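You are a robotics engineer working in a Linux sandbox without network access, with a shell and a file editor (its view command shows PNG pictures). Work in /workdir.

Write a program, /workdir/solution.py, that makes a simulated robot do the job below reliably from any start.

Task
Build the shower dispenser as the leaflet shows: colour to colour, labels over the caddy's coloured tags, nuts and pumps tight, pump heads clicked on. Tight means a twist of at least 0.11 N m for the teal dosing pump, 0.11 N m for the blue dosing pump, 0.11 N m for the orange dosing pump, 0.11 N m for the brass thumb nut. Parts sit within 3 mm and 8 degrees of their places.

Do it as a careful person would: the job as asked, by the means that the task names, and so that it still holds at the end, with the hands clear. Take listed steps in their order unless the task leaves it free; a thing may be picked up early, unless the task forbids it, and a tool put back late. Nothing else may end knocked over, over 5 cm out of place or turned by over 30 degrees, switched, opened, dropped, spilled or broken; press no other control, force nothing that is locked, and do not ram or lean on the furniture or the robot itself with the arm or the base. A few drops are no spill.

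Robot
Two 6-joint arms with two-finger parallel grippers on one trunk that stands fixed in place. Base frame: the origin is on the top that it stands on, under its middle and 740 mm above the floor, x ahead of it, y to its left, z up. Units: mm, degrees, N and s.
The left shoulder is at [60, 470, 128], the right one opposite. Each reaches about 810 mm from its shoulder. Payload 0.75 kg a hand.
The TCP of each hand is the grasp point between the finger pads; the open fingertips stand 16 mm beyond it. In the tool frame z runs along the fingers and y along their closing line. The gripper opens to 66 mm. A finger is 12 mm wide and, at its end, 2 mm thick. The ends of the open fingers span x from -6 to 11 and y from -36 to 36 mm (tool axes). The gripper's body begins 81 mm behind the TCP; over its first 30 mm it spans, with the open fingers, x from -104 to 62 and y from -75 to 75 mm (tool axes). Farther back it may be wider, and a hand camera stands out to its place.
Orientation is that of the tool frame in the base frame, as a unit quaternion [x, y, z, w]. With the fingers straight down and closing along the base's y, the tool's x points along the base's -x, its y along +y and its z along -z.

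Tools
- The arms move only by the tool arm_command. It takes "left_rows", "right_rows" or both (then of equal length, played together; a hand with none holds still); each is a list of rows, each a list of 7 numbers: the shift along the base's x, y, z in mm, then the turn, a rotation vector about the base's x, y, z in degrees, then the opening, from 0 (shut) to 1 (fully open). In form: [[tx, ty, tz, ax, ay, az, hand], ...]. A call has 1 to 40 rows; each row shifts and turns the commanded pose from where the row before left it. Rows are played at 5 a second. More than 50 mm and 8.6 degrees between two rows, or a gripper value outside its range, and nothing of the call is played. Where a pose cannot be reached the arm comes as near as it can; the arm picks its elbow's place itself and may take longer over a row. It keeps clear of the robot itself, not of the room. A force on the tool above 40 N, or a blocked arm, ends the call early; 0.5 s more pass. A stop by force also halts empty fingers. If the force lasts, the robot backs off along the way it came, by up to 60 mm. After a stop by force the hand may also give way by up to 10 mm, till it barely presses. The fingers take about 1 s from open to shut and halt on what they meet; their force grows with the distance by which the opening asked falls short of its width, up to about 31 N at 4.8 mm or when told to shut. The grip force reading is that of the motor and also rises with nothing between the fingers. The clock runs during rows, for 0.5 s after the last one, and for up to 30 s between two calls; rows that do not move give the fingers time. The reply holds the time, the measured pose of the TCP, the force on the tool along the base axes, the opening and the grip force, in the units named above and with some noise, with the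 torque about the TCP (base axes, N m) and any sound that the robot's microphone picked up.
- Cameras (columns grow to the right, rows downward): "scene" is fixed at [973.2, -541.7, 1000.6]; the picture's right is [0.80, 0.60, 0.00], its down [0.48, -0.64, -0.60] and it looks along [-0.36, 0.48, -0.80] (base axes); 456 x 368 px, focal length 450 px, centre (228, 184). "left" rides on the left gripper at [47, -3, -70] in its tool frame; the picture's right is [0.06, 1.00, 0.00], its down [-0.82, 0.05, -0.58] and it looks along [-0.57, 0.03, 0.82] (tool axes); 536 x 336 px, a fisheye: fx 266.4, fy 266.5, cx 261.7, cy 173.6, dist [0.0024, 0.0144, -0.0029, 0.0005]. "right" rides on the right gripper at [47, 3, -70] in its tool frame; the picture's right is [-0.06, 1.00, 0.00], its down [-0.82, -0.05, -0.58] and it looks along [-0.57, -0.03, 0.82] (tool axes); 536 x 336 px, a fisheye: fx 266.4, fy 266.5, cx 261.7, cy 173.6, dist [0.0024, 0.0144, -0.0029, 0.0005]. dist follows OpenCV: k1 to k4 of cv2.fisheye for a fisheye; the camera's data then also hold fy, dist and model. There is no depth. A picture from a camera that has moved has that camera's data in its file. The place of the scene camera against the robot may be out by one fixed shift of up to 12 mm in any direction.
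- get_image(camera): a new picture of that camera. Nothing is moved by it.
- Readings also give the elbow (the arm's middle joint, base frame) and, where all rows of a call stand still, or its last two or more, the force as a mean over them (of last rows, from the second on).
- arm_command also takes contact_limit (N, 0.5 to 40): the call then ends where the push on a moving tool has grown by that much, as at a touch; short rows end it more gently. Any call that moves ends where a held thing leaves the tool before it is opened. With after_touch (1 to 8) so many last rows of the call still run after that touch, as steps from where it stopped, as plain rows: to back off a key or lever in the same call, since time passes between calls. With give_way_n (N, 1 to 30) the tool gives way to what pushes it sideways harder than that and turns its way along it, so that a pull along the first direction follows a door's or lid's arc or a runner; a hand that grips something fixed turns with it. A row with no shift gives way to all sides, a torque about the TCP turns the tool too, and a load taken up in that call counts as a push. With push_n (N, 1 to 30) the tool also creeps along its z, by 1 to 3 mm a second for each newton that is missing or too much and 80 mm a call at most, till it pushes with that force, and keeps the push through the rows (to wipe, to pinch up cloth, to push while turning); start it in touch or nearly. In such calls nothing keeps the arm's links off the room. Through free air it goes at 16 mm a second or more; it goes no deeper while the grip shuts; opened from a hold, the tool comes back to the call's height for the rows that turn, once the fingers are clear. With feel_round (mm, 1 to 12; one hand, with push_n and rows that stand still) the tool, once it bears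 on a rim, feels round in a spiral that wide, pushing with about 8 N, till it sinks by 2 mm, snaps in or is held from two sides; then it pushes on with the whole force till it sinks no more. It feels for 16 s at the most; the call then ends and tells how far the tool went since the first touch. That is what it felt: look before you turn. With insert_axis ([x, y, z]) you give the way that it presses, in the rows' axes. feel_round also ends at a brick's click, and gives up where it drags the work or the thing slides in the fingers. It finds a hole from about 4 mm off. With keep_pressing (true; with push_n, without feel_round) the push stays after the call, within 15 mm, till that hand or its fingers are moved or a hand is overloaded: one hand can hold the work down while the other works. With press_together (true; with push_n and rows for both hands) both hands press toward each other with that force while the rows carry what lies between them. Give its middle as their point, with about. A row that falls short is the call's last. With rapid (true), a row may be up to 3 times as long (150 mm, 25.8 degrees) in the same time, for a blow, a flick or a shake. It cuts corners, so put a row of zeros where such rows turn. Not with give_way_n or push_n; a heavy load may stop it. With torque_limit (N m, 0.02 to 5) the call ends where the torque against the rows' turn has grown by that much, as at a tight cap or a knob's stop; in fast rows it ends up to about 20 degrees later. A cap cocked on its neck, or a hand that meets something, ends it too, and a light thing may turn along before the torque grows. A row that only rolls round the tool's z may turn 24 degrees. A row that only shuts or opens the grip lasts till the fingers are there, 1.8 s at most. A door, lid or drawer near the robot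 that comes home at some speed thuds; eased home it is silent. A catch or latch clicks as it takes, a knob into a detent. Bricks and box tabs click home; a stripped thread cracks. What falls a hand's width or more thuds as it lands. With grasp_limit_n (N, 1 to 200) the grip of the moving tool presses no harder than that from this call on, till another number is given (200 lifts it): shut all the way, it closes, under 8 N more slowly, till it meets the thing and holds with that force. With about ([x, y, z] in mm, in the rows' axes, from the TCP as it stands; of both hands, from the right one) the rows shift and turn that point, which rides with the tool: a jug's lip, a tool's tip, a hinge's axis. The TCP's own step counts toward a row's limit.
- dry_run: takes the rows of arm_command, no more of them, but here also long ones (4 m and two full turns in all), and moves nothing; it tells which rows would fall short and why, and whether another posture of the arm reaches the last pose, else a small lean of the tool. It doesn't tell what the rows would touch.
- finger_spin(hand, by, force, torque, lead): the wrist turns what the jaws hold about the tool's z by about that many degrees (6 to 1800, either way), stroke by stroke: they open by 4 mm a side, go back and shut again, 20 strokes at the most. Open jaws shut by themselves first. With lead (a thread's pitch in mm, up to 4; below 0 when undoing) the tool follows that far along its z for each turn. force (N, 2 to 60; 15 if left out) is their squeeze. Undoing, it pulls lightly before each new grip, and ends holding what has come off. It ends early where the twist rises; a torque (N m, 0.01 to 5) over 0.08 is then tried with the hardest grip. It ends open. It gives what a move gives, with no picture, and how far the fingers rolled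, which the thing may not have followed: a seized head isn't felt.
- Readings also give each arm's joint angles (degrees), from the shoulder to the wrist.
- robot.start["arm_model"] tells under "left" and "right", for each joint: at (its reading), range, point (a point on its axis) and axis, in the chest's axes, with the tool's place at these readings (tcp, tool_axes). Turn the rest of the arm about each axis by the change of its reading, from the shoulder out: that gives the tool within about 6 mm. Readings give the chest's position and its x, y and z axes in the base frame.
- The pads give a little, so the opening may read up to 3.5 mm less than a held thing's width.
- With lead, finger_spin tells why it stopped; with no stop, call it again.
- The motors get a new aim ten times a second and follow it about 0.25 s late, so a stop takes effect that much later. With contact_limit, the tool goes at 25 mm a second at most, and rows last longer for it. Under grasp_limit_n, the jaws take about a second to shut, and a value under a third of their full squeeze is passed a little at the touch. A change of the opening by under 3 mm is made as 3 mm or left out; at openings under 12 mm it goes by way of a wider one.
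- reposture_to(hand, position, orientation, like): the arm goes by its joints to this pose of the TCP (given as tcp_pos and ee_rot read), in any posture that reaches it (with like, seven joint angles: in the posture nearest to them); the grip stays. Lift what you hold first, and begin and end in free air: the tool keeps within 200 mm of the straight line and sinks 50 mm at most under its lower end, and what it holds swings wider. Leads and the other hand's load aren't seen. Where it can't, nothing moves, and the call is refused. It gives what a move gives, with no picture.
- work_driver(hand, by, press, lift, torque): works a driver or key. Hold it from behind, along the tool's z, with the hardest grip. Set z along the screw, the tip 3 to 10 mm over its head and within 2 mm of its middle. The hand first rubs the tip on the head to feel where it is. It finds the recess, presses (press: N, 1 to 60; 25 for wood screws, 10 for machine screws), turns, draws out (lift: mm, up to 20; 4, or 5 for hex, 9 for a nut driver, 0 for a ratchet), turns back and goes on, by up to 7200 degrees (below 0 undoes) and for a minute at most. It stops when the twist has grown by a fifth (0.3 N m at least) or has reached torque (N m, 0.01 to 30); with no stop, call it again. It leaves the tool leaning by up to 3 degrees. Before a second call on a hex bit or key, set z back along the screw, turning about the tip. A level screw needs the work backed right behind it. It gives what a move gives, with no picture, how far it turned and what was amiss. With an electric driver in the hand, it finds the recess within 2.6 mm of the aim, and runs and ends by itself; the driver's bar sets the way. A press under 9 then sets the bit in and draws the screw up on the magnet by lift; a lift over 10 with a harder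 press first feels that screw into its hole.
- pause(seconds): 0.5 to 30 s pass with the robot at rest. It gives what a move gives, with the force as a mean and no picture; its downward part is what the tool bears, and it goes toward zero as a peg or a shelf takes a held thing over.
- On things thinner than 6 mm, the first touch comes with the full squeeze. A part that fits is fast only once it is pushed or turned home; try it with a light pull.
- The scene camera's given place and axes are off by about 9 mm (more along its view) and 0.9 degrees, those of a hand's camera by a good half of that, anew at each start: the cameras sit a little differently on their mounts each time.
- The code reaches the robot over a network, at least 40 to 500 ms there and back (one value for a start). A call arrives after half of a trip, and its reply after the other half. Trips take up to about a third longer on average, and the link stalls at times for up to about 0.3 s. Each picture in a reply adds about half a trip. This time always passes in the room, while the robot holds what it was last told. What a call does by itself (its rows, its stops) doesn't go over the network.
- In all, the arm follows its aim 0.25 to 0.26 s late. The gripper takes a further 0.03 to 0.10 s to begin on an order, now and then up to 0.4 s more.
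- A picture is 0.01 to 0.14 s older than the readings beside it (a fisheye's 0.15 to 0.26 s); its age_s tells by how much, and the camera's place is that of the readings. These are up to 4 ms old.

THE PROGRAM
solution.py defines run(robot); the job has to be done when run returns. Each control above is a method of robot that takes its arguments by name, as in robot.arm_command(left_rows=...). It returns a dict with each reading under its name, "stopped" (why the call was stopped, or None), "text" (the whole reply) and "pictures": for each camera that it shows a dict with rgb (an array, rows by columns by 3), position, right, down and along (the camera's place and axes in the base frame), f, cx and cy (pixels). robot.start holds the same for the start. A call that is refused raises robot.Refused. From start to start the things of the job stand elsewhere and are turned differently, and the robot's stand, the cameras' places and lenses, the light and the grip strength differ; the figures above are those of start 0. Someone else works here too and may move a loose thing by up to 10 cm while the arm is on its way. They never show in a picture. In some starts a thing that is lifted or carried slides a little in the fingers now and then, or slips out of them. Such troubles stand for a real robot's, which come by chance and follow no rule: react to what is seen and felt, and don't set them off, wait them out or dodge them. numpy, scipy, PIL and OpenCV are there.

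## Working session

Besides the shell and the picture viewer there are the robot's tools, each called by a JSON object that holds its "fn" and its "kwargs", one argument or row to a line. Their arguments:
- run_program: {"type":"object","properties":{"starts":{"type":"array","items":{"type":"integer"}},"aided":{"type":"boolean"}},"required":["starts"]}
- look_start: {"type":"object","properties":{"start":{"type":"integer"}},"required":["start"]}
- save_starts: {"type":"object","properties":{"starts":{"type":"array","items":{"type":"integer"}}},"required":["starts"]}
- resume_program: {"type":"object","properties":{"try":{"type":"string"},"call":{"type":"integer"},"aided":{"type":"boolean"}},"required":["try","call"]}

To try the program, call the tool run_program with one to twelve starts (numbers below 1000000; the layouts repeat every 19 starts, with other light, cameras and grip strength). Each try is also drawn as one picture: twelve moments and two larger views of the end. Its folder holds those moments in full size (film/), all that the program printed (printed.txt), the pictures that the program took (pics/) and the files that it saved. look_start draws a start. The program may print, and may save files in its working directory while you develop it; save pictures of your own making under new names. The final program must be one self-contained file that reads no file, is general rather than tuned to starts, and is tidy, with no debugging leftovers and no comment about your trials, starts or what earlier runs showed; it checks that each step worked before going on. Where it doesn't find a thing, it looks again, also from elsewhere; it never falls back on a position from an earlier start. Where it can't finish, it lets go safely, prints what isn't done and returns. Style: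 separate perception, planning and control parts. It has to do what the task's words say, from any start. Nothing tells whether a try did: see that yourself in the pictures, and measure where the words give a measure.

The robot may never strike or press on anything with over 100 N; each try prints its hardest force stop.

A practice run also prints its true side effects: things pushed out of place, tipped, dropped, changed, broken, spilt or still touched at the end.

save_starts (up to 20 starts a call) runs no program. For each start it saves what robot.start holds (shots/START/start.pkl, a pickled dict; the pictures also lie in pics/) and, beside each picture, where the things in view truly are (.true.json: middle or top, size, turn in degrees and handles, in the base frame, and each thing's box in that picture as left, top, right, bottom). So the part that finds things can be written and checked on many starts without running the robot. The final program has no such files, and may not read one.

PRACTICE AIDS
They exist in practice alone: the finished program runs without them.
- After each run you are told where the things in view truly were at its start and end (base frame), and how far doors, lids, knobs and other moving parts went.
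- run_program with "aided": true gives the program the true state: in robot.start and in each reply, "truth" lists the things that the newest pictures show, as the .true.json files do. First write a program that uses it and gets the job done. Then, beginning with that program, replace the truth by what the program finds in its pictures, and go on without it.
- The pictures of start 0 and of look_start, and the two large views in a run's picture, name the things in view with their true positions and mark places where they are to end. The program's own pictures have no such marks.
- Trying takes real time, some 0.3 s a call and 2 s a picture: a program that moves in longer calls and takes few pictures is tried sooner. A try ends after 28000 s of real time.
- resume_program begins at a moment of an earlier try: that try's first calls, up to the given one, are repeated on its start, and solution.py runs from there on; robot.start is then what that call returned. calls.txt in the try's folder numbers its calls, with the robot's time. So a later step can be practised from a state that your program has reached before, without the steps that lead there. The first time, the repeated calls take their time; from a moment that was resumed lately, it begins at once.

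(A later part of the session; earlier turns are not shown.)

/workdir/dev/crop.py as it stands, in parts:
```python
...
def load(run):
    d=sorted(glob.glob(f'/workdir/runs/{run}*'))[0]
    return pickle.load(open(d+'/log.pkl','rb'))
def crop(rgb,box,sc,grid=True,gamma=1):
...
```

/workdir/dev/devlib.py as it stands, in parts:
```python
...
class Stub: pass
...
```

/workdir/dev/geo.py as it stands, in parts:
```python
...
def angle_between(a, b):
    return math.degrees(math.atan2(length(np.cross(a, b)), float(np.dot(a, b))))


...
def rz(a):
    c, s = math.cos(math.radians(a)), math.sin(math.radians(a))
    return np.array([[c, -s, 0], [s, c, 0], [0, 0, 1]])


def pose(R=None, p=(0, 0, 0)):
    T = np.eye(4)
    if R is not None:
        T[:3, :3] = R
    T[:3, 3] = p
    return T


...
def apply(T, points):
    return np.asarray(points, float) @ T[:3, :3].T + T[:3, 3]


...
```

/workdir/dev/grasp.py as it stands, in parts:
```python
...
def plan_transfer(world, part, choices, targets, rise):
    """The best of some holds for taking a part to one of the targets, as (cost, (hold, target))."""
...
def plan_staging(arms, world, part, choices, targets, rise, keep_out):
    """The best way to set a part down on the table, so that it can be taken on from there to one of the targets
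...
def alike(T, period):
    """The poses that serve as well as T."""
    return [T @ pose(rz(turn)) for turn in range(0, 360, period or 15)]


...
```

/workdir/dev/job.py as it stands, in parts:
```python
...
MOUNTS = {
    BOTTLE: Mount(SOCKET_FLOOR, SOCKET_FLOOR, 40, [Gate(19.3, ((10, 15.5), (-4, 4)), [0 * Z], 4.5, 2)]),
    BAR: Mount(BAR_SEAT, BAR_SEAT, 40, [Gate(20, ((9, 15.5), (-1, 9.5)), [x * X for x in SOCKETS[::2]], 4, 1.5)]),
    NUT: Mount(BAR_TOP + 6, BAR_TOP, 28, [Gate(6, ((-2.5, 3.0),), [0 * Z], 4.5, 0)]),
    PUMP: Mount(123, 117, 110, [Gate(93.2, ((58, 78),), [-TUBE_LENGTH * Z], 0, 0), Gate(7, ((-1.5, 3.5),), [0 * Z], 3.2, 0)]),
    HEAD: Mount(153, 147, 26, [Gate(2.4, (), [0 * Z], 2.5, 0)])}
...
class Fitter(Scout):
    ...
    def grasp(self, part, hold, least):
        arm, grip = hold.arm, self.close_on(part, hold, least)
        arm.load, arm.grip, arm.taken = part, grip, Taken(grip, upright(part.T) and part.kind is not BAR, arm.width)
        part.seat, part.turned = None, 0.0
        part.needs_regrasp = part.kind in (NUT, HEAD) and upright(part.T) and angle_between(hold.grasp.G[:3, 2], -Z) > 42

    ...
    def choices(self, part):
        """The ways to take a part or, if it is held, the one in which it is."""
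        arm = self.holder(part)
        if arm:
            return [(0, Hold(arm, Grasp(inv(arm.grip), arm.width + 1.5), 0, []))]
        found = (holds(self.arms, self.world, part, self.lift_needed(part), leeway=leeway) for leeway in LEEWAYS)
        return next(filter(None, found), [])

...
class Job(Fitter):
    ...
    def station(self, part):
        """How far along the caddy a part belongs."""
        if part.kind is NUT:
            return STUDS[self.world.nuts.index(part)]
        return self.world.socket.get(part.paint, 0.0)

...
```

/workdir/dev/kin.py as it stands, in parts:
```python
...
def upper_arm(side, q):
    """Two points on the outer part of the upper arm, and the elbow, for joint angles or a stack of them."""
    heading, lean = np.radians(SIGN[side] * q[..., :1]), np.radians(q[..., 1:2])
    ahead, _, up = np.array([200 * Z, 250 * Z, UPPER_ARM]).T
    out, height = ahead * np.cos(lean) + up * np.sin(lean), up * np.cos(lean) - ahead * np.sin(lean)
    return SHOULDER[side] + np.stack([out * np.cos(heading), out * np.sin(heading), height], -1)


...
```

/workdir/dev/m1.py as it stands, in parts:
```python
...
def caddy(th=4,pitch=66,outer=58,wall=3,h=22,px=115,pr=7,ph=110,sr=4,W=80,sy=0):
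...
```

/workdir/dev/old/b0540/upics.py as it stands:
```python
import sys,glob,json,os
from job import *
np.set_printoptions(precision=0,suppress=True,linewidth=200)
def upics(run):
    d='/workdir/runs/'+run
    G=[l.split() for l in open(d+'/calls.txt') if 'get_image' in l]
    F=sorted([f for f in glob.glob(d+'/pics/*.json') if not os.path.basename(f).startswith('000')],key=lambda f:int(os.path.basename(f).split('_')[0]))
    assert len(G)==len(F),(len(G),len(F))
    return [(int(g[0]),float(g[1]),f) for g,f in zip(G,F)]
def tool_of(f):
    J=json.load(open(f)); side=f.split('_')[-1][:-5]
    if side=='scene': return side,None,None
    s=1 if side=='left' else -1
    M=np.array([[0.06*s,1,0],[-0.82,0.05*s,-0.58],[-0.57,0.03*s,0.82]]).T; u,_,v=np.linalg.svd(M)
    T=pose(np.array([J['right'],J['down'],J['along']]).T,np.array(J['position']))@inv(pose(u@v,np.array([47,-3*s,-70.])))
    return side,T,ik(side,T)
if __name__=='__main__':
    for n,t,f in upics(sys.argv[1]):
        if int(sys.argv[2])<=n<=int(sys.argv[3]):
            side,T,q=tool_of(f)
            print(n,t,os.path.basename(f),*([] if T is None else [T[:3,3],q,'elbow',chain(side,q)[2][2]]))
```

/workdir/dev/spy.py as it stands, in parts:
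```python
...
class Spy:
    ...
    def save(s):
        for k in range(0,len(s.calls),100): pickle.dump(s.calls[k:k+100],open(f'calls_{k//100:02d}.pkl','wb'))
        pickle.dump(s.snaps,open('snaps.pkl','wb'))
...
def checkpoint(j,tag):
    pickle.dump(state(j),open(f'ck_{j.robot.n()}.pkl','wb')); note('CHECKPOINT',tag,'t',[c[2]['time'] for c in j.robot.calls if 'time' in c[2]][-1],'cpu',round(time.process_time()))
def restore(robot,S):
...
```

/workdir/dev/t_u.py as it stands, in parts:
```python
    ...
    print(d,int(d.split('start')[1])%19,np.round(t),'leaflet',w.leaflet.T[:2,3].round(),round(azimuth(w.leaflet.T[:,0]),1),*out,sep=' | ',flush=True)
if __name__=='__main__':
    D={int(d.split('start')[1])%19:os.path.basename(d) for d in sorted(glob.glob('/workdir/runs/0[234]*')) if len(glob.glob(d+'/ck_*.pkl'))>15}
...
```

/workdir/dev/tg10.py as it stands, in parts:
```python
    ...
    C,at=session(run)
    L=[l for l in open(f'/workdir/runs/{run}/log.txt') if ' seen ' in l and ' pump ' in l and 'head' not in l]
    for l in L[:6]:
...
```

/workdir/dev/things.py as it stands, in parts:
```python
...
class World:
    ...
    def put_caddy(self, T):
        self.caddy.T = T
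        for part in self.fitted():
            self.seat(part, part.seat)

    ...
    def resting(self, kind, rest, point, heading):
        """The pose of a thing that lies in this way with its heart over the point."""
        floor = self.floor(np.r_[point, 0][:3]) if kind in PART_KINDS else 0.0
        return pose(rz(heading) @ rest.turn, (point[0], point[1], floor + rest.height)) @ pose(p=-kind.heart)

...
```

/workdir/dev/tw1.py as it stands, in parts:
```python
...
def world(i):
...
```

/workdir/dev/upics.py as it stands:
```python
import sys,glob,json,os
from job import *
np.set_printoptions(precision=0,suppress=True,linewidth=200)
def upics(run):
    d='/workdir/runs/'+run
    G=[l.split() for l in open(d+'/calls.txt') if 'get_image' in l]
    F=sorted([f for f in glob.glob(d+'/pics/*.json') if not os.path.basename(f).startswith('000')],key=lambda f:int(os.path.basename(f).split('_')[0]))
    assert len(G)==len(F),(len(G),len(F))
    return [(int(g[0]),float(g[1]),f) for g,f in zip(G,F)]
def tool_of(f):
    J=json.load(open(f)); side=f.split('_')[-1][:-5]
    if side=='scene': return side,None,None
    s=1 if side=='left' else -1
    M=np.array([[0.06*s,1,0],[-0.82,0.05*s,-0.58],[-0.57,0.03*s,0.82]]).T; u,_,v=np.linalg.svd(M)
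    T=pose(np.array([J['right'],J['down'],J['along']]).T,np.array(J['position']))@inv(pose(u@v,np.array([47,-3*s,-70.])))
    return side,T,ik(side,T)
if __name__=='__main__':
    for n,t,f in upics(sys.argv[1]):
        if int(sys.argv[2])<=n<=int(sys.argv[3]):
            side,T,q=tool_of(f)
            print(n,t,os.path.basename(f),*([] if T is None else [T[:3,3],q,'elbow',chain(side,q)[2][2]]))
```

{"fn": "run_program", "kwargs": {
  "starts": [1009,1015,1016,1024]
}}

```text
start 1009: the program ran to its end; ended at 1583 s after 747 calls; force stops 0; side effects: none; picture: runs/044_start1009/film.png
truly, at the start (base frame, mm): dispenser caddy middle [490.0, -34.0, 64.0], turned 84.0 degrees; teal pump bottle middle [591.0, -297.0, 65.0], turned 84.0 degrees; blue pump bottle middle [502.0, -294.0, 65.0], turned 101.0 degrees; orange pump bottle middle [428.0, -280.0, 65.0], turned 84.0 degrees; locking bar middle [509.0, -409.0, 19.0], turned 174.0 degrees; teal dosing pump middle [641.0, 376.0, 16.0], turned 66.0 degrees; teal pump head middle [505.0, 252.0, 13.0], turned 85.0 degrees; blue dosing pump middle [496.0, 158.0, 15.0], turned -89.0 degrees; blue pump head middle [510.0, 317.0, 13.0], turned 85.0 degrees; orange dosing pump middle [376.0, 305.0, 19.0], turned -168.0 degrees; orange pump head middle [480.0, 415.0, 13.0], turned 165.0 degrees; brass thumb nut middle [576.0, 272.0, 12.0], turned 85.0 degrees; brass thumb nut middle [583.0, 351.0, 12.0], turned 85.0 degrees; pump parts tray middle [505.0, 318.0, 49.0], turned 85.0 degrees; dispenser leaflet middle [218.0, 31.0, 133.0], turned 96.0 degrees; pump bottle tray middle [516.0, -340.0, 8.0], turned 84.0 degrees
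truly, at the end (base frame, mm): dispenser caddy middle [358.0, 28.0, 64.0], turned 95.0 degrees; teal pump bottle middle [363.0, -37.0, 70.0], turned 94.0 degrees; blue pump bottle middle [358.0, 29.0, 70.0], turned 94.0 degrees; orange pump bottle middle [352.0, 94.0, 70.0], turned 94.0 degrees; locking bar middle [358.0, 29.0, 113.0], turned 95.0 degrees; teal dosing pump middle [363.0, -37.0, 93.0], turned 4.0 degrees; teal pump head middle [373.0, -36.0, 156.0], turned 95.0 degrees; blue dosing pump middle [358.0, 29.0, 93.0], turned -118.0 degrees; blue pump head middle [368.0, 29.0, 156.0], turned 94.0 degrees; orange dosing pump middle [352.0, 94.0, 93.0], turned 25.0 degrees; orange pump head middle [363.0, 95.0, 156.0], turned 93.0 degrees; brass thumb nut middle [367.0, -89.0, 124.0], turned -73.0 degrees; brass thumb nut middle [348.0, 146.0, 124.0], turned -165.0 degrees; pump parts tray middle [505.0, 318.0, 49.0], turned 85.0 degrees; pump bottle tray middle [516.0, -340.0, 8.0], turned 84.0 degrees
Setback: the label of the blue bottle is not over its tag.
The first nut is screwed down; the wrist read 0.27 N m.
The second nut is screwed down; the wrist read 0.33 N m.
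The teal pump is screwed down; the wrist read 0.39 N m.
The blue pump is screwed down; the wrist read 0.49 N m.
The orange pump is screwed down; the wrist read 0.36 N m.
The dispenser is built.

start 1015: the program ran to its end; ended at 1638 s after 684 calls; force stops 0; side effects: none; picture: runs/044_start1015/film.png
truly, at the start (base frame, mm): dispenser caddy middle [449.0, -5.0, 64.0], turned 77.0 degrees; teal pump bottle middle [612.0, -295.0, 65.0], turned 82.0 degrees; blue pump bottle middle [531.0, -284.0, 65.0], turned 82.0 degrees; orange pump bottle middle [450.0, -272.0, 65.0], turned 82.0 degrees; locking bar middle [526.0, -404.0, 19.0], turned 172.0 degrees; teal dosing pump middle [684.0, 80.0, 15.0], turned 77.0 degrees; teal pump head middle [530.0, 260.0, 13.0], turned 92.0 degrees; blue dosing pump middle [653.0, 395.0, 19.0], turned -25.0 degrees; blue pump head middle [474.0, 358.0, 13.0], turned -18.0 degrees; orange dosing pump middle [538.0, 449.0, 15.0], turned 44.0 degrees; orange pump head middle [525.0, 392.0, 13.0], turned 92.0 degrees; brass thumb nut middle [598.0, 288.0, 12.0], turned 92.0 degrees; brass thumb nut middle [596.0, 368.0, 12.0], turned 92.0 degrees; pump bottle tray middle [536.0, -335.0, 8.0], turned 82.0 degrees
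truly, at the end (base frame, mm): dispenser caddy middle [327.0, 33.0, 64.0], turned 91.0 degrees; teal pump bottle middle [328.0, -33.0, 70.0], turned 91.0 degrees; blue pump bottle middle [327.0, 33.0, 70.0], turned 90.0 degrees; orange pump bottle middle [325.0, 99.0, 70.0], turned 90.0 degrees; locking bar middle [328.0, 33.0, 113.0], turned 91.0 degrees; teal dosing pump middle [328.0, -33.0, 93.0], turned -89.0 degrees; teal pump head middle [338.0, -33.0, 156.0], turned 92.0 degrees; blue dosing pump middle [327.0, 33.0, 93.0], turned 47.0 degrees; blue pump head middle [337.0, 33.0, 156.0], turned 92.0 degrees; orange dosing pump middle [325.0, 99.0, 93.0], turned 120.0 degrees; orange pump head middle [336.0, 99.0, 156.0], turned 90.0 degrees; brass thumb nut middle [324.0, 151.0, 124.0], turned -165.0 degrees; brass thumb nut middle [329.0, -85.0, 124.0], turned -65.0 degrees; pump parts tray middle [521.0, 326.0, 49.0], turned 92.0 degrees; pump bottle tray middle [536.0, -335.0, 8.0], turned 82.0 degrees
The first nut is screwed down; the wrist read 0.39 N m.
The second nut is screwed down; the wrist read 0.39 N m.
Setback: the teal pump is not where it was.
The blue pump is screwed down; the wrist read 0.36 N m.
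The orange pump is screwed down; the wrist read 0.40 N m.
The teal pump is screwed down; the wrist read 0.30 N m.
The dispenser is built.

start 1016: the program ran to its end; ended at 1830 s after 782 calls; force stops 0; side effects: none; picture: runs/044_start1016/film.png
truly, at the start (base frame, mm): dispenser caddy middle [472.0, 27.0, 64.0], turned 66.0 degrees; teal pump bottle middle [598.0, -250.0, 65.0], turned 97.0 degrees; blue pump bottle middle [506.0, -293.0, 65.0], turned 5.0 degrees; orange pump bottle middle [435.0, -269.0, 65.0], turned 97.0 degrees; locking bar middle [543.0, -377.0, 19.0], turned -173.0 degrees; teal dosing pump middle [616.0, 328.0, 19.0], turned 175.0 degrees; teal pump head middle [527.0, 295.0, 13.0], turned 93.0 degrees; blue dosing pump middle [631.0, 483.0, 15.0], turned -110.0 degrees; blue pump head middle [532.0, 389.0, 13.0], turned -15.0 degrees; orange dosing pump middle [677.0, 398.0, 15.0], turned 169.0 degrees; orange pump head middle [488.0, 448.0, 13.0], turned 41.0 degrees; brass thumb nut middle [596.0, 324.0, 12.0], turned 93.0 degrees; brass thumb nut middle [592.0, 404.0, 12.0], turned 93.0 degrees; dispenser leaflet middle [183.0, 100.0, 133.0], turned 96.0 degrees; pump parts tray middle [519.0, 361.0, 49.0], turned 93.0 degrees; pump bottle tray middle [535.0, -308.0, 8.0], turned 97.0 degrees
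truly, at the end (base frame, mm): dispenser caddy middle [348.0, 42.0, 64.0], turned 91.0 degrees; teal pump bottle middle [349.0, -24.0, 70.0], turned 90.0 degrees; blue pump bottle middle [348.0, 43.0, 70.0], turned 91.0 degrees; orange pump bottle middle [347.0, 108.0, 70.0], turned 91.0 degrees; locking bar middle [348.0, 42.0, 113.0], turned -89.0 degrees; teal dosing pump middle [349.0, -24.0, 93.0], turned 151.0 degrees; teal pump head middle [360.0, -23.0, 156.0], turned 91.0 degrees; blue dosing pump middle [348.0, 43.0, 93.0], turned 61.0 degrees; blue pump head middle [358.0, 43.0, 156.0], turned 92.0 degrees; orange dosing pump middle [347.0, 108.0, 93.0], turned 61.0 degrees; orange pump head middle [357.0, 108.0, 156.0], turned 92.0 degrees; brass thumb nut middle [351.0, -76.0, 124.0], turned 23.0 degrees; brass thumb nut middle [346.0, 160.0, 124.0], turned -113.0 degrees; pump parts tray middle [516.0, 361.0, 49.0], turned 92.0 degrees; pump bottle tray middle [535.0, -308.0, 8.0], turned 97.0 degrees
The first nut is screwed down; the wrist read 0.42 N m.
The second nut is screwed down; the wrist read 0.33 N m.
The teal pump is screwed down; the wrist read 0.59 N m.
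The blue pump is screwed down; the wrist read 0.57 N m.
The orange pump is screwed down; the wrist read 0.42 N m.
Setback: the orange pump head sits askew.
The dispenser is built.

start 1024: the program ran to its end; ended at 1515 s after 712 calls; force stops 0; side effects: none; picture: runs/044_start1024/film.png
truly, at the start (base frame, mm): dispenser caddy middle [436.0, -6.0, 64.0], turned 86.0 degrees; teal pump bottle middle [586.0, -321.0, 65.0], turned 74.0 degrees; blue pump bottle middle [492.0, -314.0, 65.0], turned 97.0 degrees; orange pump bottle middle [429.0, -275.0, 65.0], turned 74.0 degrees; locking bar middle [485.0, -417.0, 19.0], turned 164.0 degrees; teal dosing pump middle [338.0, 351.0, 15.0], turned 101.0 degrees; teal pump head middle [527.0, 258.0, 13.0], turned 91.0 degrees; blue dosing pump middle [443.0, 457.0, 15.0], turned -91.0 degrees; blue pump head middle [518.0, 343.0, 13.0], turned -35.0 degrees; orange dosing pump middle [609.0, 210.0, 19.0], turned -131.0 degrees; orange pump head middle [505.0, 426.0, 13.0], turned 171.0 degrees; brass thumb nut middle [596.0, 286.0, 12.0], turned 91.0 degrees; brass thumb nut middle [594.0, 366.0, 12.0], turned 91.0 degrees; dispenser leaflet middle [198.0, -28.0, 133.0], turned 96.0 degrees; pump parts tray middle [520.0, 324.0, 49.0], turned 91.0 degrees; pump bottle tray middle [505.0, -350.0, 8.0], turned 74.0 degrees
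truly, at the end (base frame, mm): dispenser caddy middle [346.0, 44.0, 64.0], turned 88.0 degrees; teal pump bottle middle [344.0, -22.0, 70.0], turned 88.0 degrees; blue pump bottle middle [346.0, 44.0, 70.0], turned 87.0 degrees; orange pump bottle middle [348.0, 110.0, 70.0], turned 87.0 degrees; locking bar middle [347.0, 44.0, 113.0], turned 88.0 degrees; teal dosing pump middle [344.0, -22.0, 93.0], turned 60.0 degrees; teal pump head middle [354.0, -22.0, 156.0], turned 89.0 degrees; blue dosing pump middle [346.0, 44.0, 93.0], turned 24.0 degrees; blue pump head middle [356.0, 43.0, 156.0], turned 87.0 degrees; orange dosing pump middle [348.0, 110.0, 93.0], turned 56.0 degrees; orange pump head middle [358.0, 110.0, 156.0], turned 90.0 degrees; brass thumb nut middle [343.0, -74.0, 124.0], turned 1.0 degrees; brass thumb nut middle [349.0, 162.0, 124.0], turned 169.0 degrees; pump bottle tray middle [505.0, -350.0, 8.0], turned 74.0 degrees; pump parts tray middle [520.0, 324.0, 49.0], turned 91.0 degrees
The first nut is screwed down; the wrist read 0.34 N m.
The second nut is screwed down; the wrist read 0.27 N m.
The teal pump is screwed down; the wrist read 0.29 N m.
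The blue pump is screwed down; the wrist read 0.55 N m.
The orange pump is screwed down; the wrist read 0.32 N m.
The dispenser is built.
```

```bash
cd /workdir/dev; cat > t_e.py <<'EOF'
from upics import *
B=np.array([(x,-93+150*s,266*s) for x in np.linspace(-213.5,213.5,86) for s in np.linspace(.6,1,25) if abs(x)>120])
for run,(x,y,yaw) in (('043_start1005',(198,-28,96)),('044_start1024',(198,-28,96)),('044_start1009',(218,31,96)),('044_start1015',(191,-53,97)),('044_start1016',(183,100,96))):
    P=apply(pose(rz(yaw),(x,y,0)),B); A=[]
    for n,t,f in upics(run):
        s,T,q=tool_of(f)
        if T is not None and np.isfinite(q).all(): A.append([n]+[np.linalg.norm(P-p,axis=1).min() for p in upper_arm(s,q)])
    A=np.array(A); print(run,A[:,1:].min(0),A[A[:,1:].argmin(0),0])
EOF
python t_e.py; cat > ends.py <<'EOF'
import sys,glob
from PIL import Image, ImageDraw
D=sorted(glob.glob('/workdir/runs/'+sys.argv[1]+'_*')); W=Image.new('RGB',(1280,480*((len(D)+1)//2)))
for k,d in enumerate(D):
    im=Image.open(sorted(glob.glob(d+'/film/*.png'))[-1]).convert('RGB').crop((200,40,520,280)).resize((640,480),Image.LANCZOS); ImageDraw.Draw(im).text((5,465),d[-9:],fill='red'); W.paste(im,(640*(k%2),480*(k//2)))
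W.save('/tmp/ends.png')
EOF
python ends.py 044
```

```text
043_start1005 [107.  82.  43.] [132. 132. 132.]
044_start1024 [115.  95.  66.] [189. 189. 435.]
044_start1009 [111.  89.  57.] [7. 7. 7.]
044_start1015 [82. 61. 51.] [161. 161. 161.]
044_start1016 [ 68.  79. 100.] [233. 233. 624.]
```

View /tmp/ends.png

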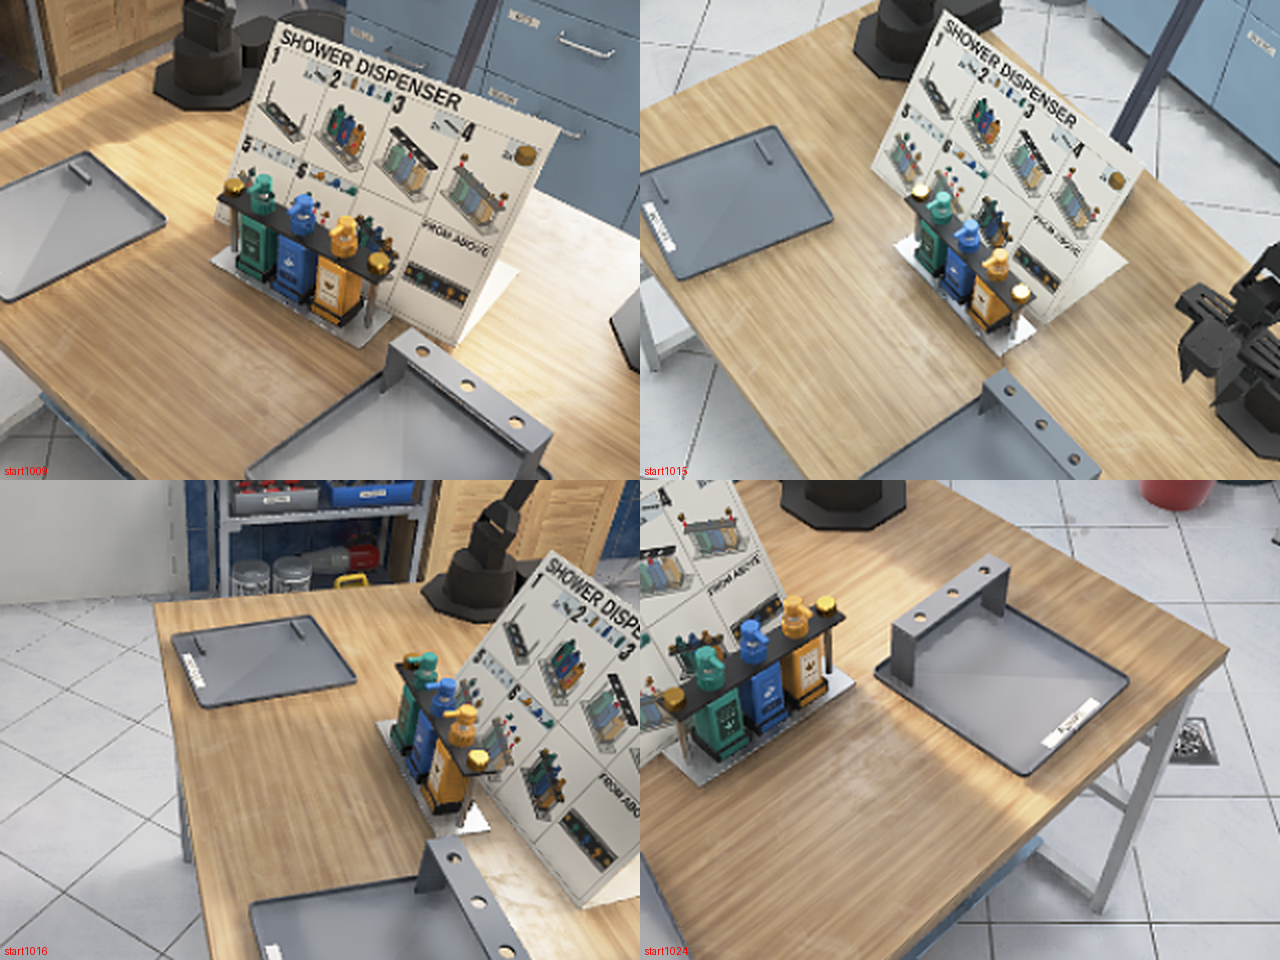

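{"fn": "run_program", "kwargs": {
  "starts": [1010,1011,1012,1013]
}}

```text
start 1010: the program ran to its end; ended at 1524 s after 684 calls; force stops 0; side effects: none; picture: runs/045_start1010/film.png
truly, at the start (base frame, mm): dispenser caddy middle [480.0, -17.0, 64.0], turned 90.0 degrees; teal pump bottle middle [590.0, -295.0, 65.0], turned 93.0 degrees; blue pump bottle middle [508.0, -300.0, 65.0], turned 93.0 degrees; orange pump bottle middle [426.0, -305.0, 65.0], turned 93.0 degrees; locking bar middle [527.0, -419.0, 19.0], turned -177.0 degrees; teal dosing pump middle [398.0, 454.0, 15.0], turned -8.0 degrees; teal pump head middle [515.0, 254.0, 13.0], turned 90.0 degrees; blue dosing pump middle [344.0, 399.0, 15.0], turned 7.0 degrees; blue pump head middle [535.0, 308.0, 13.0], turned -40.0 degrees; orange dosing pump middle [351.0, 336.0, 15.0], turned -35.0 degrees; orange pump head middle [517.0, 379.0, 13.0], turned 126.0 degrees; brass thumb nut middle [585.0, 280.0, 12.0], turned 90.0 degrees; brass thumb nut middle [585.0, 360.0, 12.0], turned 90.0 degrees; pump parts tray middle [510.0, 320.0, 49.0], turned 90.0 degrees; dispenser leaflet middle [181.0, 31.0, 133.0], turned 84.0 degrees; pump bottle tray middle [523.0, -349.0, 8.0], turned 93.0 degrees
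truly, at the end (base frame, mm): dispenser caddy middle [337.0, 52.0, 64.0], turned 70.0 degrees; teal pump bottle middle [314.0, -10.0, 70.0], turned 70.0 degrees; blue pump bottle middle [337.0, 51.0, 70.0], turned 70.0 degrees; orange pump bottle middle [359.0, 114.0, 70.0], turned 70.0 degrees; locking bar middle [338.0, 52.0, 113.0], turned -110.0 degrees; teal dosing pump middle [314.0, -10.0, 93.0], turned 25.0 degrees; teal pump head middle [324.0, -14.0, 156.0], turned 70.0 degrees; blue dosing pump middle [337.0, 51.0, 93.0], turned 41.0 degrees; blue pump head middle [347.0, 48.0, 156.0], turned 70.0 degrees; orange dosing pump middle [359.0, 114.0, 93.0], turned 54.0 degrees; orange pump head middle [368.0, 110.0, 156.0], turned 71.0 degrees; brass thumb nut middle [297.0, -60.0, 124.0], turned 17.0 degrees; brass thumb nut middle [376.0, 163.0, 124.0], turned 119.0 degrees; pump parts tray middle [510.0, 320.0, 49.0], turned 90.0 degrees; pump bottle tray middle [523.0, -349.0, 8.0], turned 93.0 degrees
The first nut is screwed down; the wrist read 0.40 N m.
The second nut is screwed down; the wrist read 0.36 N m.
The teal pump is screwed down; the wrist read 0.37 N m.
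The blue pump is screwed down; the wrist read 0.34 N m.
The orange pump is screwed down; the wrist read 0.56 N m.
The dispenser is built.

start 1011: the program ran to its end; ended at 1650 s after 725 calls; force stops 0; side effects: none; picture: runs/045_start1011/film.png
truly, at the start (base frame, mm): dispenser caddy middle [485.0, 0.0, 64.0], turned 90.0 degrees; teal pump bottle middle [580.0, -270.0, 65.0], turned 90.0 degrees; blue pump bottle middle [498.0, -301.0, 65.0], turned 169.0 degrees; orange pump bottle middle [416.0, -270.0, 65.0], turned 90.0 degrees; locking bar middle [510.0, -390.0, 19.0], turned 180.0 degrees; teal dosing pump middle [692.0, 209.0, 13.0], turned 57.0 degrees; teal pump head middle [515.0, 254.0, 13.0], turned 90.0 degrees; blue dosing pump middle [641.0, 310.0, 19.0], turned 133.0 degrees; blue pump head middle [463.0, 353.0, 13.0], turned -12.0 degrees; orange dosing pump middle [553.0, 196.0, 15.0], turned -134.0 degrees; orange pump head middle [515.0, 386.0, 13.0], turned 90.0 degrees; brass thumb nut middle [585.0, 280.0, 12.0], turned 90.0 degrees; brass thumb nut middle [585.0, 360.0, 12.0], turned 90.0 degrees; pump parts tray middle [510.0, 320.0, 49.0], turned 90.0 degrees; dispenser leaflet middle [180.0, 0.0, 133.0], turned 90.0 degrees; pump bottle tray middle [510.0, -320.0, 8.0], turned 90.0 degrees
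truly, at the end (base frame, mm): dispenser caddy middle [332.0, 50.0, 64.0], turned 87.0 degrees; teal pump bottle middle [328.0, -16.0, 70.0], turned 87.0 degrees; blue pump bottle middle [331.0, 50.0, 70.0], turned 87.0 degrees; orange pump bottle middle [335.0, 116.0, 70.0], turned 86.0 degrees; locking bar middle [332.0, 49.0, 113.0], turned 87.0 degrees; teal dosing pump middle [328.0, -16.0, 93.0], turned 88.0 degrees; teal pump head middle [338.0, -17.0, 156.0], turned 86.0 degrees; blue dosing pump middle [331.0, 50.0, 93.0], turned 104.0 degrees; blue pump head middle [342.0, 50.0, 156.0], turned 88.0 degrees; orange dosing pump middle [335.0, 116.0, 93.0], turned 11.0 degrees; orange pump head middle [345.0, 116.0, 156.0], turned 88.0 degrees; brass thumb nut middle [338.0, 168.0, 124.0], turned 151.0 degrees; brass thumb nut middle [326.0, -68.0, 124.0], turned 141.0 degrees; pump parts tray middle [510.0, 320.0, 49.0], turned 90.0 degrees; pump bottle tray middle [510.0, -320.0, 8.0], turned 90.0 degrees
The first nut is screwed down; the wrist read 0.35 N m.
The second nut is screwed down; the wrist read 0.36 N m.
The teal pump is screwed down; the wrist read 0.32 N m.
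The blue pump is screwed down; the wrist read 0.33 N m.
Setback: the orange pump did not stay where it was put.
The orange pump is screwed down; the wrist read 0.46 N m.
The dispenser is built.

start 1012: the program ran to its end; ended at 481 s after 167 calls; force stops 0; side effects: none; picture: runs/045_start1012/film.png
truly, at the start (base frame, mm): dispenser caddy middle [489.0, -8.0, 64.0], turned 99.0 degrees; teal pump bottle middle [600.0, -311.0, 65.0], turned 93.0 degrees; blue pump bottle middle [503.0, -314.0, 65.0], turned -174.0 degrees; orange pump bottle middle [437.0, -319.0, 65.0], turned 93.0 degrees; locking bar middle [537.0, -434.0, 19.0], turned -177.0 degrees; teal dosing pump middle [560.0, 438.0, 19.0], turned 79.0 degrees; teal pump head middle [484.0, 258.0, 13.0], turned 75.0 degrees; blue dosing pump middle [370.0, 410.0, 19.0], turned -162.0 degrees; blue pump head middle [455.0, 337.0, 13.0], turned -48.0 degrees; orange dosing pump middle [584.0, 215.0, 20.0], turned 151.0 degrees; orange pump head middle [498.0, 418.0, 13.0], turned 166.0 degrees; brass thumb nut middle [558.0, 264.0, 12.0], turned 75.0 degrees; brass thumb nut middle [579.0, 342.0, 12.0], turned 75.0 degrees; dispenser leaflet middle [204.0, 15.0, 133.0], turned 89.0 degrees; pump parts tray middle [496.0, 323.0, 49.0], turned 75.0 degrees; pump bottle tray middle [533.0, -364.0, 8.0], turned 93.0 degrees
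truly, at the end (base frame, mm): dispenser caddy middle [359.0, 27.0, 64.0], turned 90.0 degrees; teal pump bottle middle [359.0, -39.0, 70.0], turned 89.0 degrees; blue pump bottle middle [360.0, 27.0, 70.0], turned 89.0 degrees; orange pump bottle middle [432.0, -119.0, 24.0], turned 2.0 degrees; locking bar middle [537.0, -434.0, 19.0], turned -177.0 degrees; teal dosing pump middle [560.0, 438.0, 19.0], turned 79.0 degrees; teal pump head middle [484.0, 258.0, 13.0], turned 75.0 degrees; blue dosing pump middle [370.0, 410.0, 19.0], turned -162.0 degrees; blue pump head middle [455.0, 337.0, 13.0], turned -48.0 degrees; orange dosing pump middle [584.0, 215.0, 20.0], turned 151.0 degrees; orange pump head middle [498.0, 418.0, 13.0], turned 166.0 degrees; brass thumb nut middle [558.0, 264.0, 12.0], turned 75.0 degrees; brass thumb nut middle [579.0, 342.0, 12.0], turned 75.0 degrees; pump parts tray middle [496.0, 323.0, 49.0], turned 75.0 degrees; pump bottle tray middle [533.0, -364.0, 8.0], turned 93.0 degrees
Setback: the right arm was stopped (stopped in row 7 (right hand): the held thing left the tool; the commanded pose is now the measured one).
Setback: there is no way to take the orange bottle to its place.
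Setback: there is no way to take the orange bottle to its place.
Setback: there is no way to take the orange bottle to its place.
Setback: there is no way to take the orange bottle to its place.
Giving up: there is no way to take the orange bottle to its place.
Not done: orange bottle, locking bar, teal pump, blue pump, orange pump, teal pump head, blue pump head, orange pump head, first nut, second nut.

start 1013: the program ran to its end; ended at 1854 s after 712 calls; force stops 0; side effects: none; picture: runs/045_start1013/film.png
truly, at the start (base frame, mm): dispenser caddy middle [462.0, -5.0, 64.0], turned 104.0 degrees; teal pump bottle middle [565.0, -292.0, 65.0], turned 107.0 degrees; blue pump bottle middle [499.0, -313.0, 65.0], turned 25.0 degrees; orange pump bottle middle [408.0, -339.0, 65.0], turned 107.0 degrees; locking bar middle [533.0, -427.0, 19.0], turned -163.0 degrees; teal dosing pump middle [332.0, 174.0, 15.0], turned 108.0 degrees; teal pump head middle [515.0, 254.0, 13.0], turned 90.0 degrees; blue dosing pump middle [499.0, 475.0, 15.0], turned -174.0 degrees; blue pump head middle [501.0, 314.0, 13.0], turned 143.0 degrees; orange dosing pump middle [459.0, 143.0, 15.0], turned 1.0 degrees; orange pump head middle [536.0, 411.0, 13.0], turned 90.0 degrees; brass thumb nut middle [585.0, 280.0, 12.0], turned 90.0 degrees; brass thumb nut middle [585.0, 360.0, 12.0], turned 90.0 degrees; dispenser leaflet middle [171.0, -22.0, 133.0], turned 87.0 degrees; pump parts tray middle [510.0, 320.0, 49.0], turned 90.0 degrees; pump bottle tray middle [513.0, -360.0, 8.0], turned 107.0 degrees
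truly, at the end (base frame, mm): dispenser caddy middle [325.0, -18.0, 64.0], turned 88.0 degrees; teal pump bottle middle [322.0, -84.0, 70.0], turned 87.0 degrees; blue pump bottle middle [325.0, -18.0, 70.0], turned 87.0 degrees; orange pump bottle middle [327.0, 48.0, 70.0], turned 87.0 degrees; locking bar middle [325.0, -19.0, 113.0], turned -93.0 degrees; teal dosing pump middle [322.0, -84.0, 93.0], turned 118.0 degrees; teal pump head middle [332.0, -85.0, 156.0], turned 89.0 degrees; blue dosing pump middle [325.0, -18.0, 93.0], turned 56.0 degrees; blue pump head middle [335.0, -19.0, 156.0], turned 88.0 degrees; orange dosing pump middle [327.0, 48.0, 93.0], turned -91.0 degrees; orange pump head middle [338.0, 47.0, 156.0], turned 88.0 degrees; brass thumb nut middle [330.0, 100.0, 124.0], turned -175.0 degrees; brass thumb nut middle [320.0, -136.0, 124.0], turned 88.0 degrees; pump parts tray middle [510.0, 320.0, 49.0], turned 90.0 degrees; pump bottle tray middle [513.0, -360.0, 8.0], turned 107.0 degrees
Setback: the teal pump is not where it was.
The first nut is screwed down; the wrist read 0.31 N m.
The second nut is screwed down; the wrist read 0.33 N m.
The teal pump is screwed down; the wrist read 0.44 N m.
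The blue pump is screwed down; the wrist read 0.44 N m.
The orange pump is screwed down; the wrist read 0.56 N m.
The dispenser is built.
```

```bash
cd /workdir/dev; python upics.py 045_start1012 112 167 | cut -c1-90; python - <<'EOF'
from upics import *
from PIL import Image
P=upics('045_start1012')[-4:]
W=Image.new('RGB',(1072,704))
for k,(n,t,f) in enumerate(P): W.paste(Image.open(f[:-4]+'png'),(536*(k%2),368*(k//2)))
W.save('/tmp/s.png')
EOF
sed -n 118,150p things.py; grep -ln "LYING\|rests\[1\]" t*.py
```

```text
114 323.1 142_left.json [493.  62. 113.] [ 36.  47.  42.  23.  82. 128.] elbow [271. 318. 
117 334.5 145_right.json [ 434. -352.  163.] [ 4.  7. 98. 28. 78. 84.] elbow [ 157. -463. 
122 344.1 151_right.json [ 432. -323.  138.] [  8.   9. 100.  29.  73.  85.] elbow [ 165. 
128 357.8 157_scene.json
130 362.0 159_right.json [ 414. -203.  223.] [39. 14. 72. -3. 90.  2.] elbow [ 163. -388. 
132 366.8 161_right.json [ 402. -231.  207.] [ 24.  -1. 100.  25.  65.  54.] elbow [ 111. 
134 373.8 163_right.json [ 412. -181.  227.] [ 50.  11.  80. -26.  80. -60.] elbow [ 134. 
136 382.3 166_scene.json
138 386.7 168_right.json [ 386. -177.  222.] [43. 13. 74. -3. 89.  2.] elbow [ 151. -384. 
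140 391.4 170_right.json [ 373. -204.  208.] [ 29.  -2. 101.  25.  65.  53.] elbow [ 104. 
142 398.5 172_right.json [ 377. -154.  229.] [ 56.  10.  82. -27.  80. -60.] elbow [ 121. 
144 407.2 175_scene.json
146 411.5 177_right.json [ 384. -175.  222.] [44. 13. 74. -3. 89.  2.] elbow [ 151. -383. 
148 416.3 179_right.json [ 376. -205.  207.] [ 29.  -1. 100.  26.  65.  53.] elbow [ 106. 
150 423.2 181_right.json [ 379. -154.  228.] [ 56.  10.  82. -27.  80. -60.] elbow [ 122. 
152 432.1 184_scene.json
154 436.5 186_right.json [ 383. -175.  222.] [44. 13. 75. -3. 89.  2.] elbow [ 149. -384. 
156 441.3 188_right.json [ 375. -205.  207.] [ 29.  -2. 101.  25.  65.  54.] elbow [ 105. 
158 448.3 190_right.json [ 378. -155.  228.] [ 56.  10.  82. -26.  80. -60.] elbow [ 121. 
160 457.1 193_scene.json
162 461.6 195_right.json [ 384. -176.  222.] [44. 13. 74. -3. 89.  2.] elbow [ 151. -384. 
164 466.4 197_right.json [ 374. -205.  208.] [ 29.  -2. 101.  26.  65.  53.] elbow [ 104. 
166 473.4 199_right.json [ 380. -154.  227.] [ 56.  10.  82. -26.  80. -60.] elbow [ 122. 
        for a, b, out in (((9, 2.3, 13.8), (16.3, 19.3, -24), 1), ((7.1, 0, 15.4), (0, 0, 15.4), -1),
                          ((-2.1, 0.15, 13.4), (-17.3, 3.74, -35.6), -1)):
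            a, b = ((np.array(p) + Y * opening / 2) * (1, sign, 1) for p in (a, b))
            s.edge(a, b, -Z, out * sign * Y, "dark", drawn=True)
    return s.done()


# ======================================================================================
# The things of the job
# ======================================================================================


# A way to lie: the turn from upright, the height of the heart, the period of the outline's heading, and how likely it is.
Rest = collections.namedtuple("Rest", "turn height period odds")
# A way to take a thing: the tool's pose in its frame, its width there, the lowest place for the fingertips, and a cost.
Grip = collections.namedtuple("Grip", "G width lowest cost")
UPRIGHT, LYING, ALL_ROUND = np.eye(3), ry(-90), range(0, 360, 15)
BESIDE_NOZZLE = [side + off for side in (90, 270) for off in range(-30, 31, 15)]
UNDER_RACK = range(-60, -34, 5)


def across(height, width, headings, lowest, cost=0, aside=0.0, leans=range(-150, 151, 10)):
    """Grips that close across a thing's axis, with these headings and leans of the tool."""
    return [Grip(pose(rz(heading) @ ry(180 + lean), (0, aside, height)) @ pose(p=-PAD_MIDDLE * X), width,
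                 lowest if abs(lean) <= 90 else -NEVER, cost + min(abs(lean) / 25, 3) ** 2)
            for heading in headings for lean in leans]


def by_the_rim(height, width, radius, cost):
    """Grips that close along a thing's axis, with the fingertips that far from it."""
    return [Grip(pose(rz(heading) @ rx(side), height * Z) @ pose(p=-FINGERTIP - radius * Z), width, -NEVER, cost)
            for heading in range(0, 360, 4) for side in (90, -90)]

things.py
```

View /tmp/s.png

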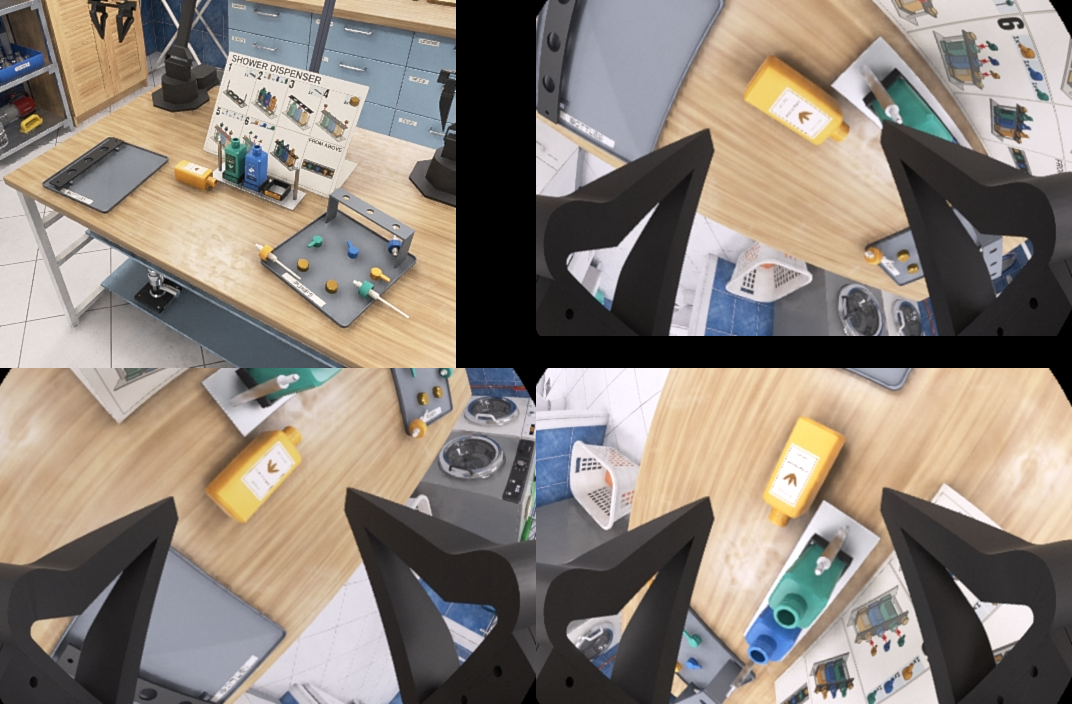

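```bash
cd /workdir/dev; cat > t_ly.py <<'EOF'
from devlib import *
def state(run='040_start2019',tag='blue bottle'):
    n=[int(l.split()[0][1:]) for l in open(f'/workdir/runs/{run}/log.txt') if 'CHECKPOINT '+tag+' t' in l][-1]
    r=Stub(); r.start=None; j=spy.restore(r,pickle.load(open(f'/workdir/runs/{run}/ck_{n}.pkl','rb'))); return j
def lay(w,part,centre,heading,roll=0,rest=1):
    part.T=w.resting(part.kind,part.kind.rests[rest],centre,heading)@pose(rz(roll))
def targets(j,part):
    m=MOUNTS[part.kind]; return alike(j.world.caddy.T@pose(p=(j.station(part),0,m.loose)),part.kind.period),m.rise
if __name__=='__main__':
    j=state(); w=j.world; w.put_caddy(pose(rz(90),(359,27,0))); b=w.bottles[2]
    for roll in range(0,360,90):
        lay(w,b,(432,-125),272,roll)
        if -b.T[2,1]>0.9: break
    print(b.T, [p.seat for p in w.bottles])
    t=time.time(); ch=j.choices(b); print(len(ch),time.time()-t)
    for c,h in ch[:40]: print(round(c),h.arm.side,h.grasp.width,round(angle_between(h.grasp.G[:3,2],-Z)),(b.T@h.grasp.G)[:3,2],end=' | ')
    tg,rise=targets(j,b)
    print(plan_transfer(w,b,ch,tg,rise)[0]); t=time.time(); print(plan_staging(j.arms,w,b,ch,tg,rise,[])[0],time.time()-t)
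EOF
python t_ly.py; sed -n 245,262p things.py
```

```text
[[   1.     0.    -0.   433.9]
 [   0.     0.     1.  -180. ]
 [   0.    -1.     0.    24. ]
 [   0.     0.     0.     1. ]] [array([-66.7,   0. ,   8. ]), array([0., 0., 8.]), None]
2 0.19668197631835938
23 right 48 130 [-0.   0.6 -0.8] | 28 right 48 120 [-0.   0.5 -0.9] | inf
inf 1.1237475872039795
        surfaces = [(tray, TRAY_FLOOR) for tray in self.trays] + [(self.caddy, SOCKET_FLOOR)]
        surfaces += [(self.bar, BAR_TOP)] * bool(self.bar.seat is not None and point[2] > BAR_TOP)
        return max([0.0] + [height for t, height in surfaces if t.T is not None
                            and np.all(np.abs(apply(inv(t.T), point)[:2]) < t.shape.boxes[0, 3:5])])

    def resting(self, kind, rest, point, heading):
        """The pose of a thing that lies in this way with its heart over the point."""
        floor = self.floor(np.r_[point, 0][:3]) if kind in PART_KINDS else 0.0
        return pose(rz(heading) @ rest.turn, (point[0], point[1], floor + rest.height)) @ pose(p=-kind.heart)

    def taken(self, point, margin):
        """Whether a point lies in a part that has been found."""
        return any(t.shape.holds(apply(inv(t.T), point), margin) for t in self.parts if t.T is not None)
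```

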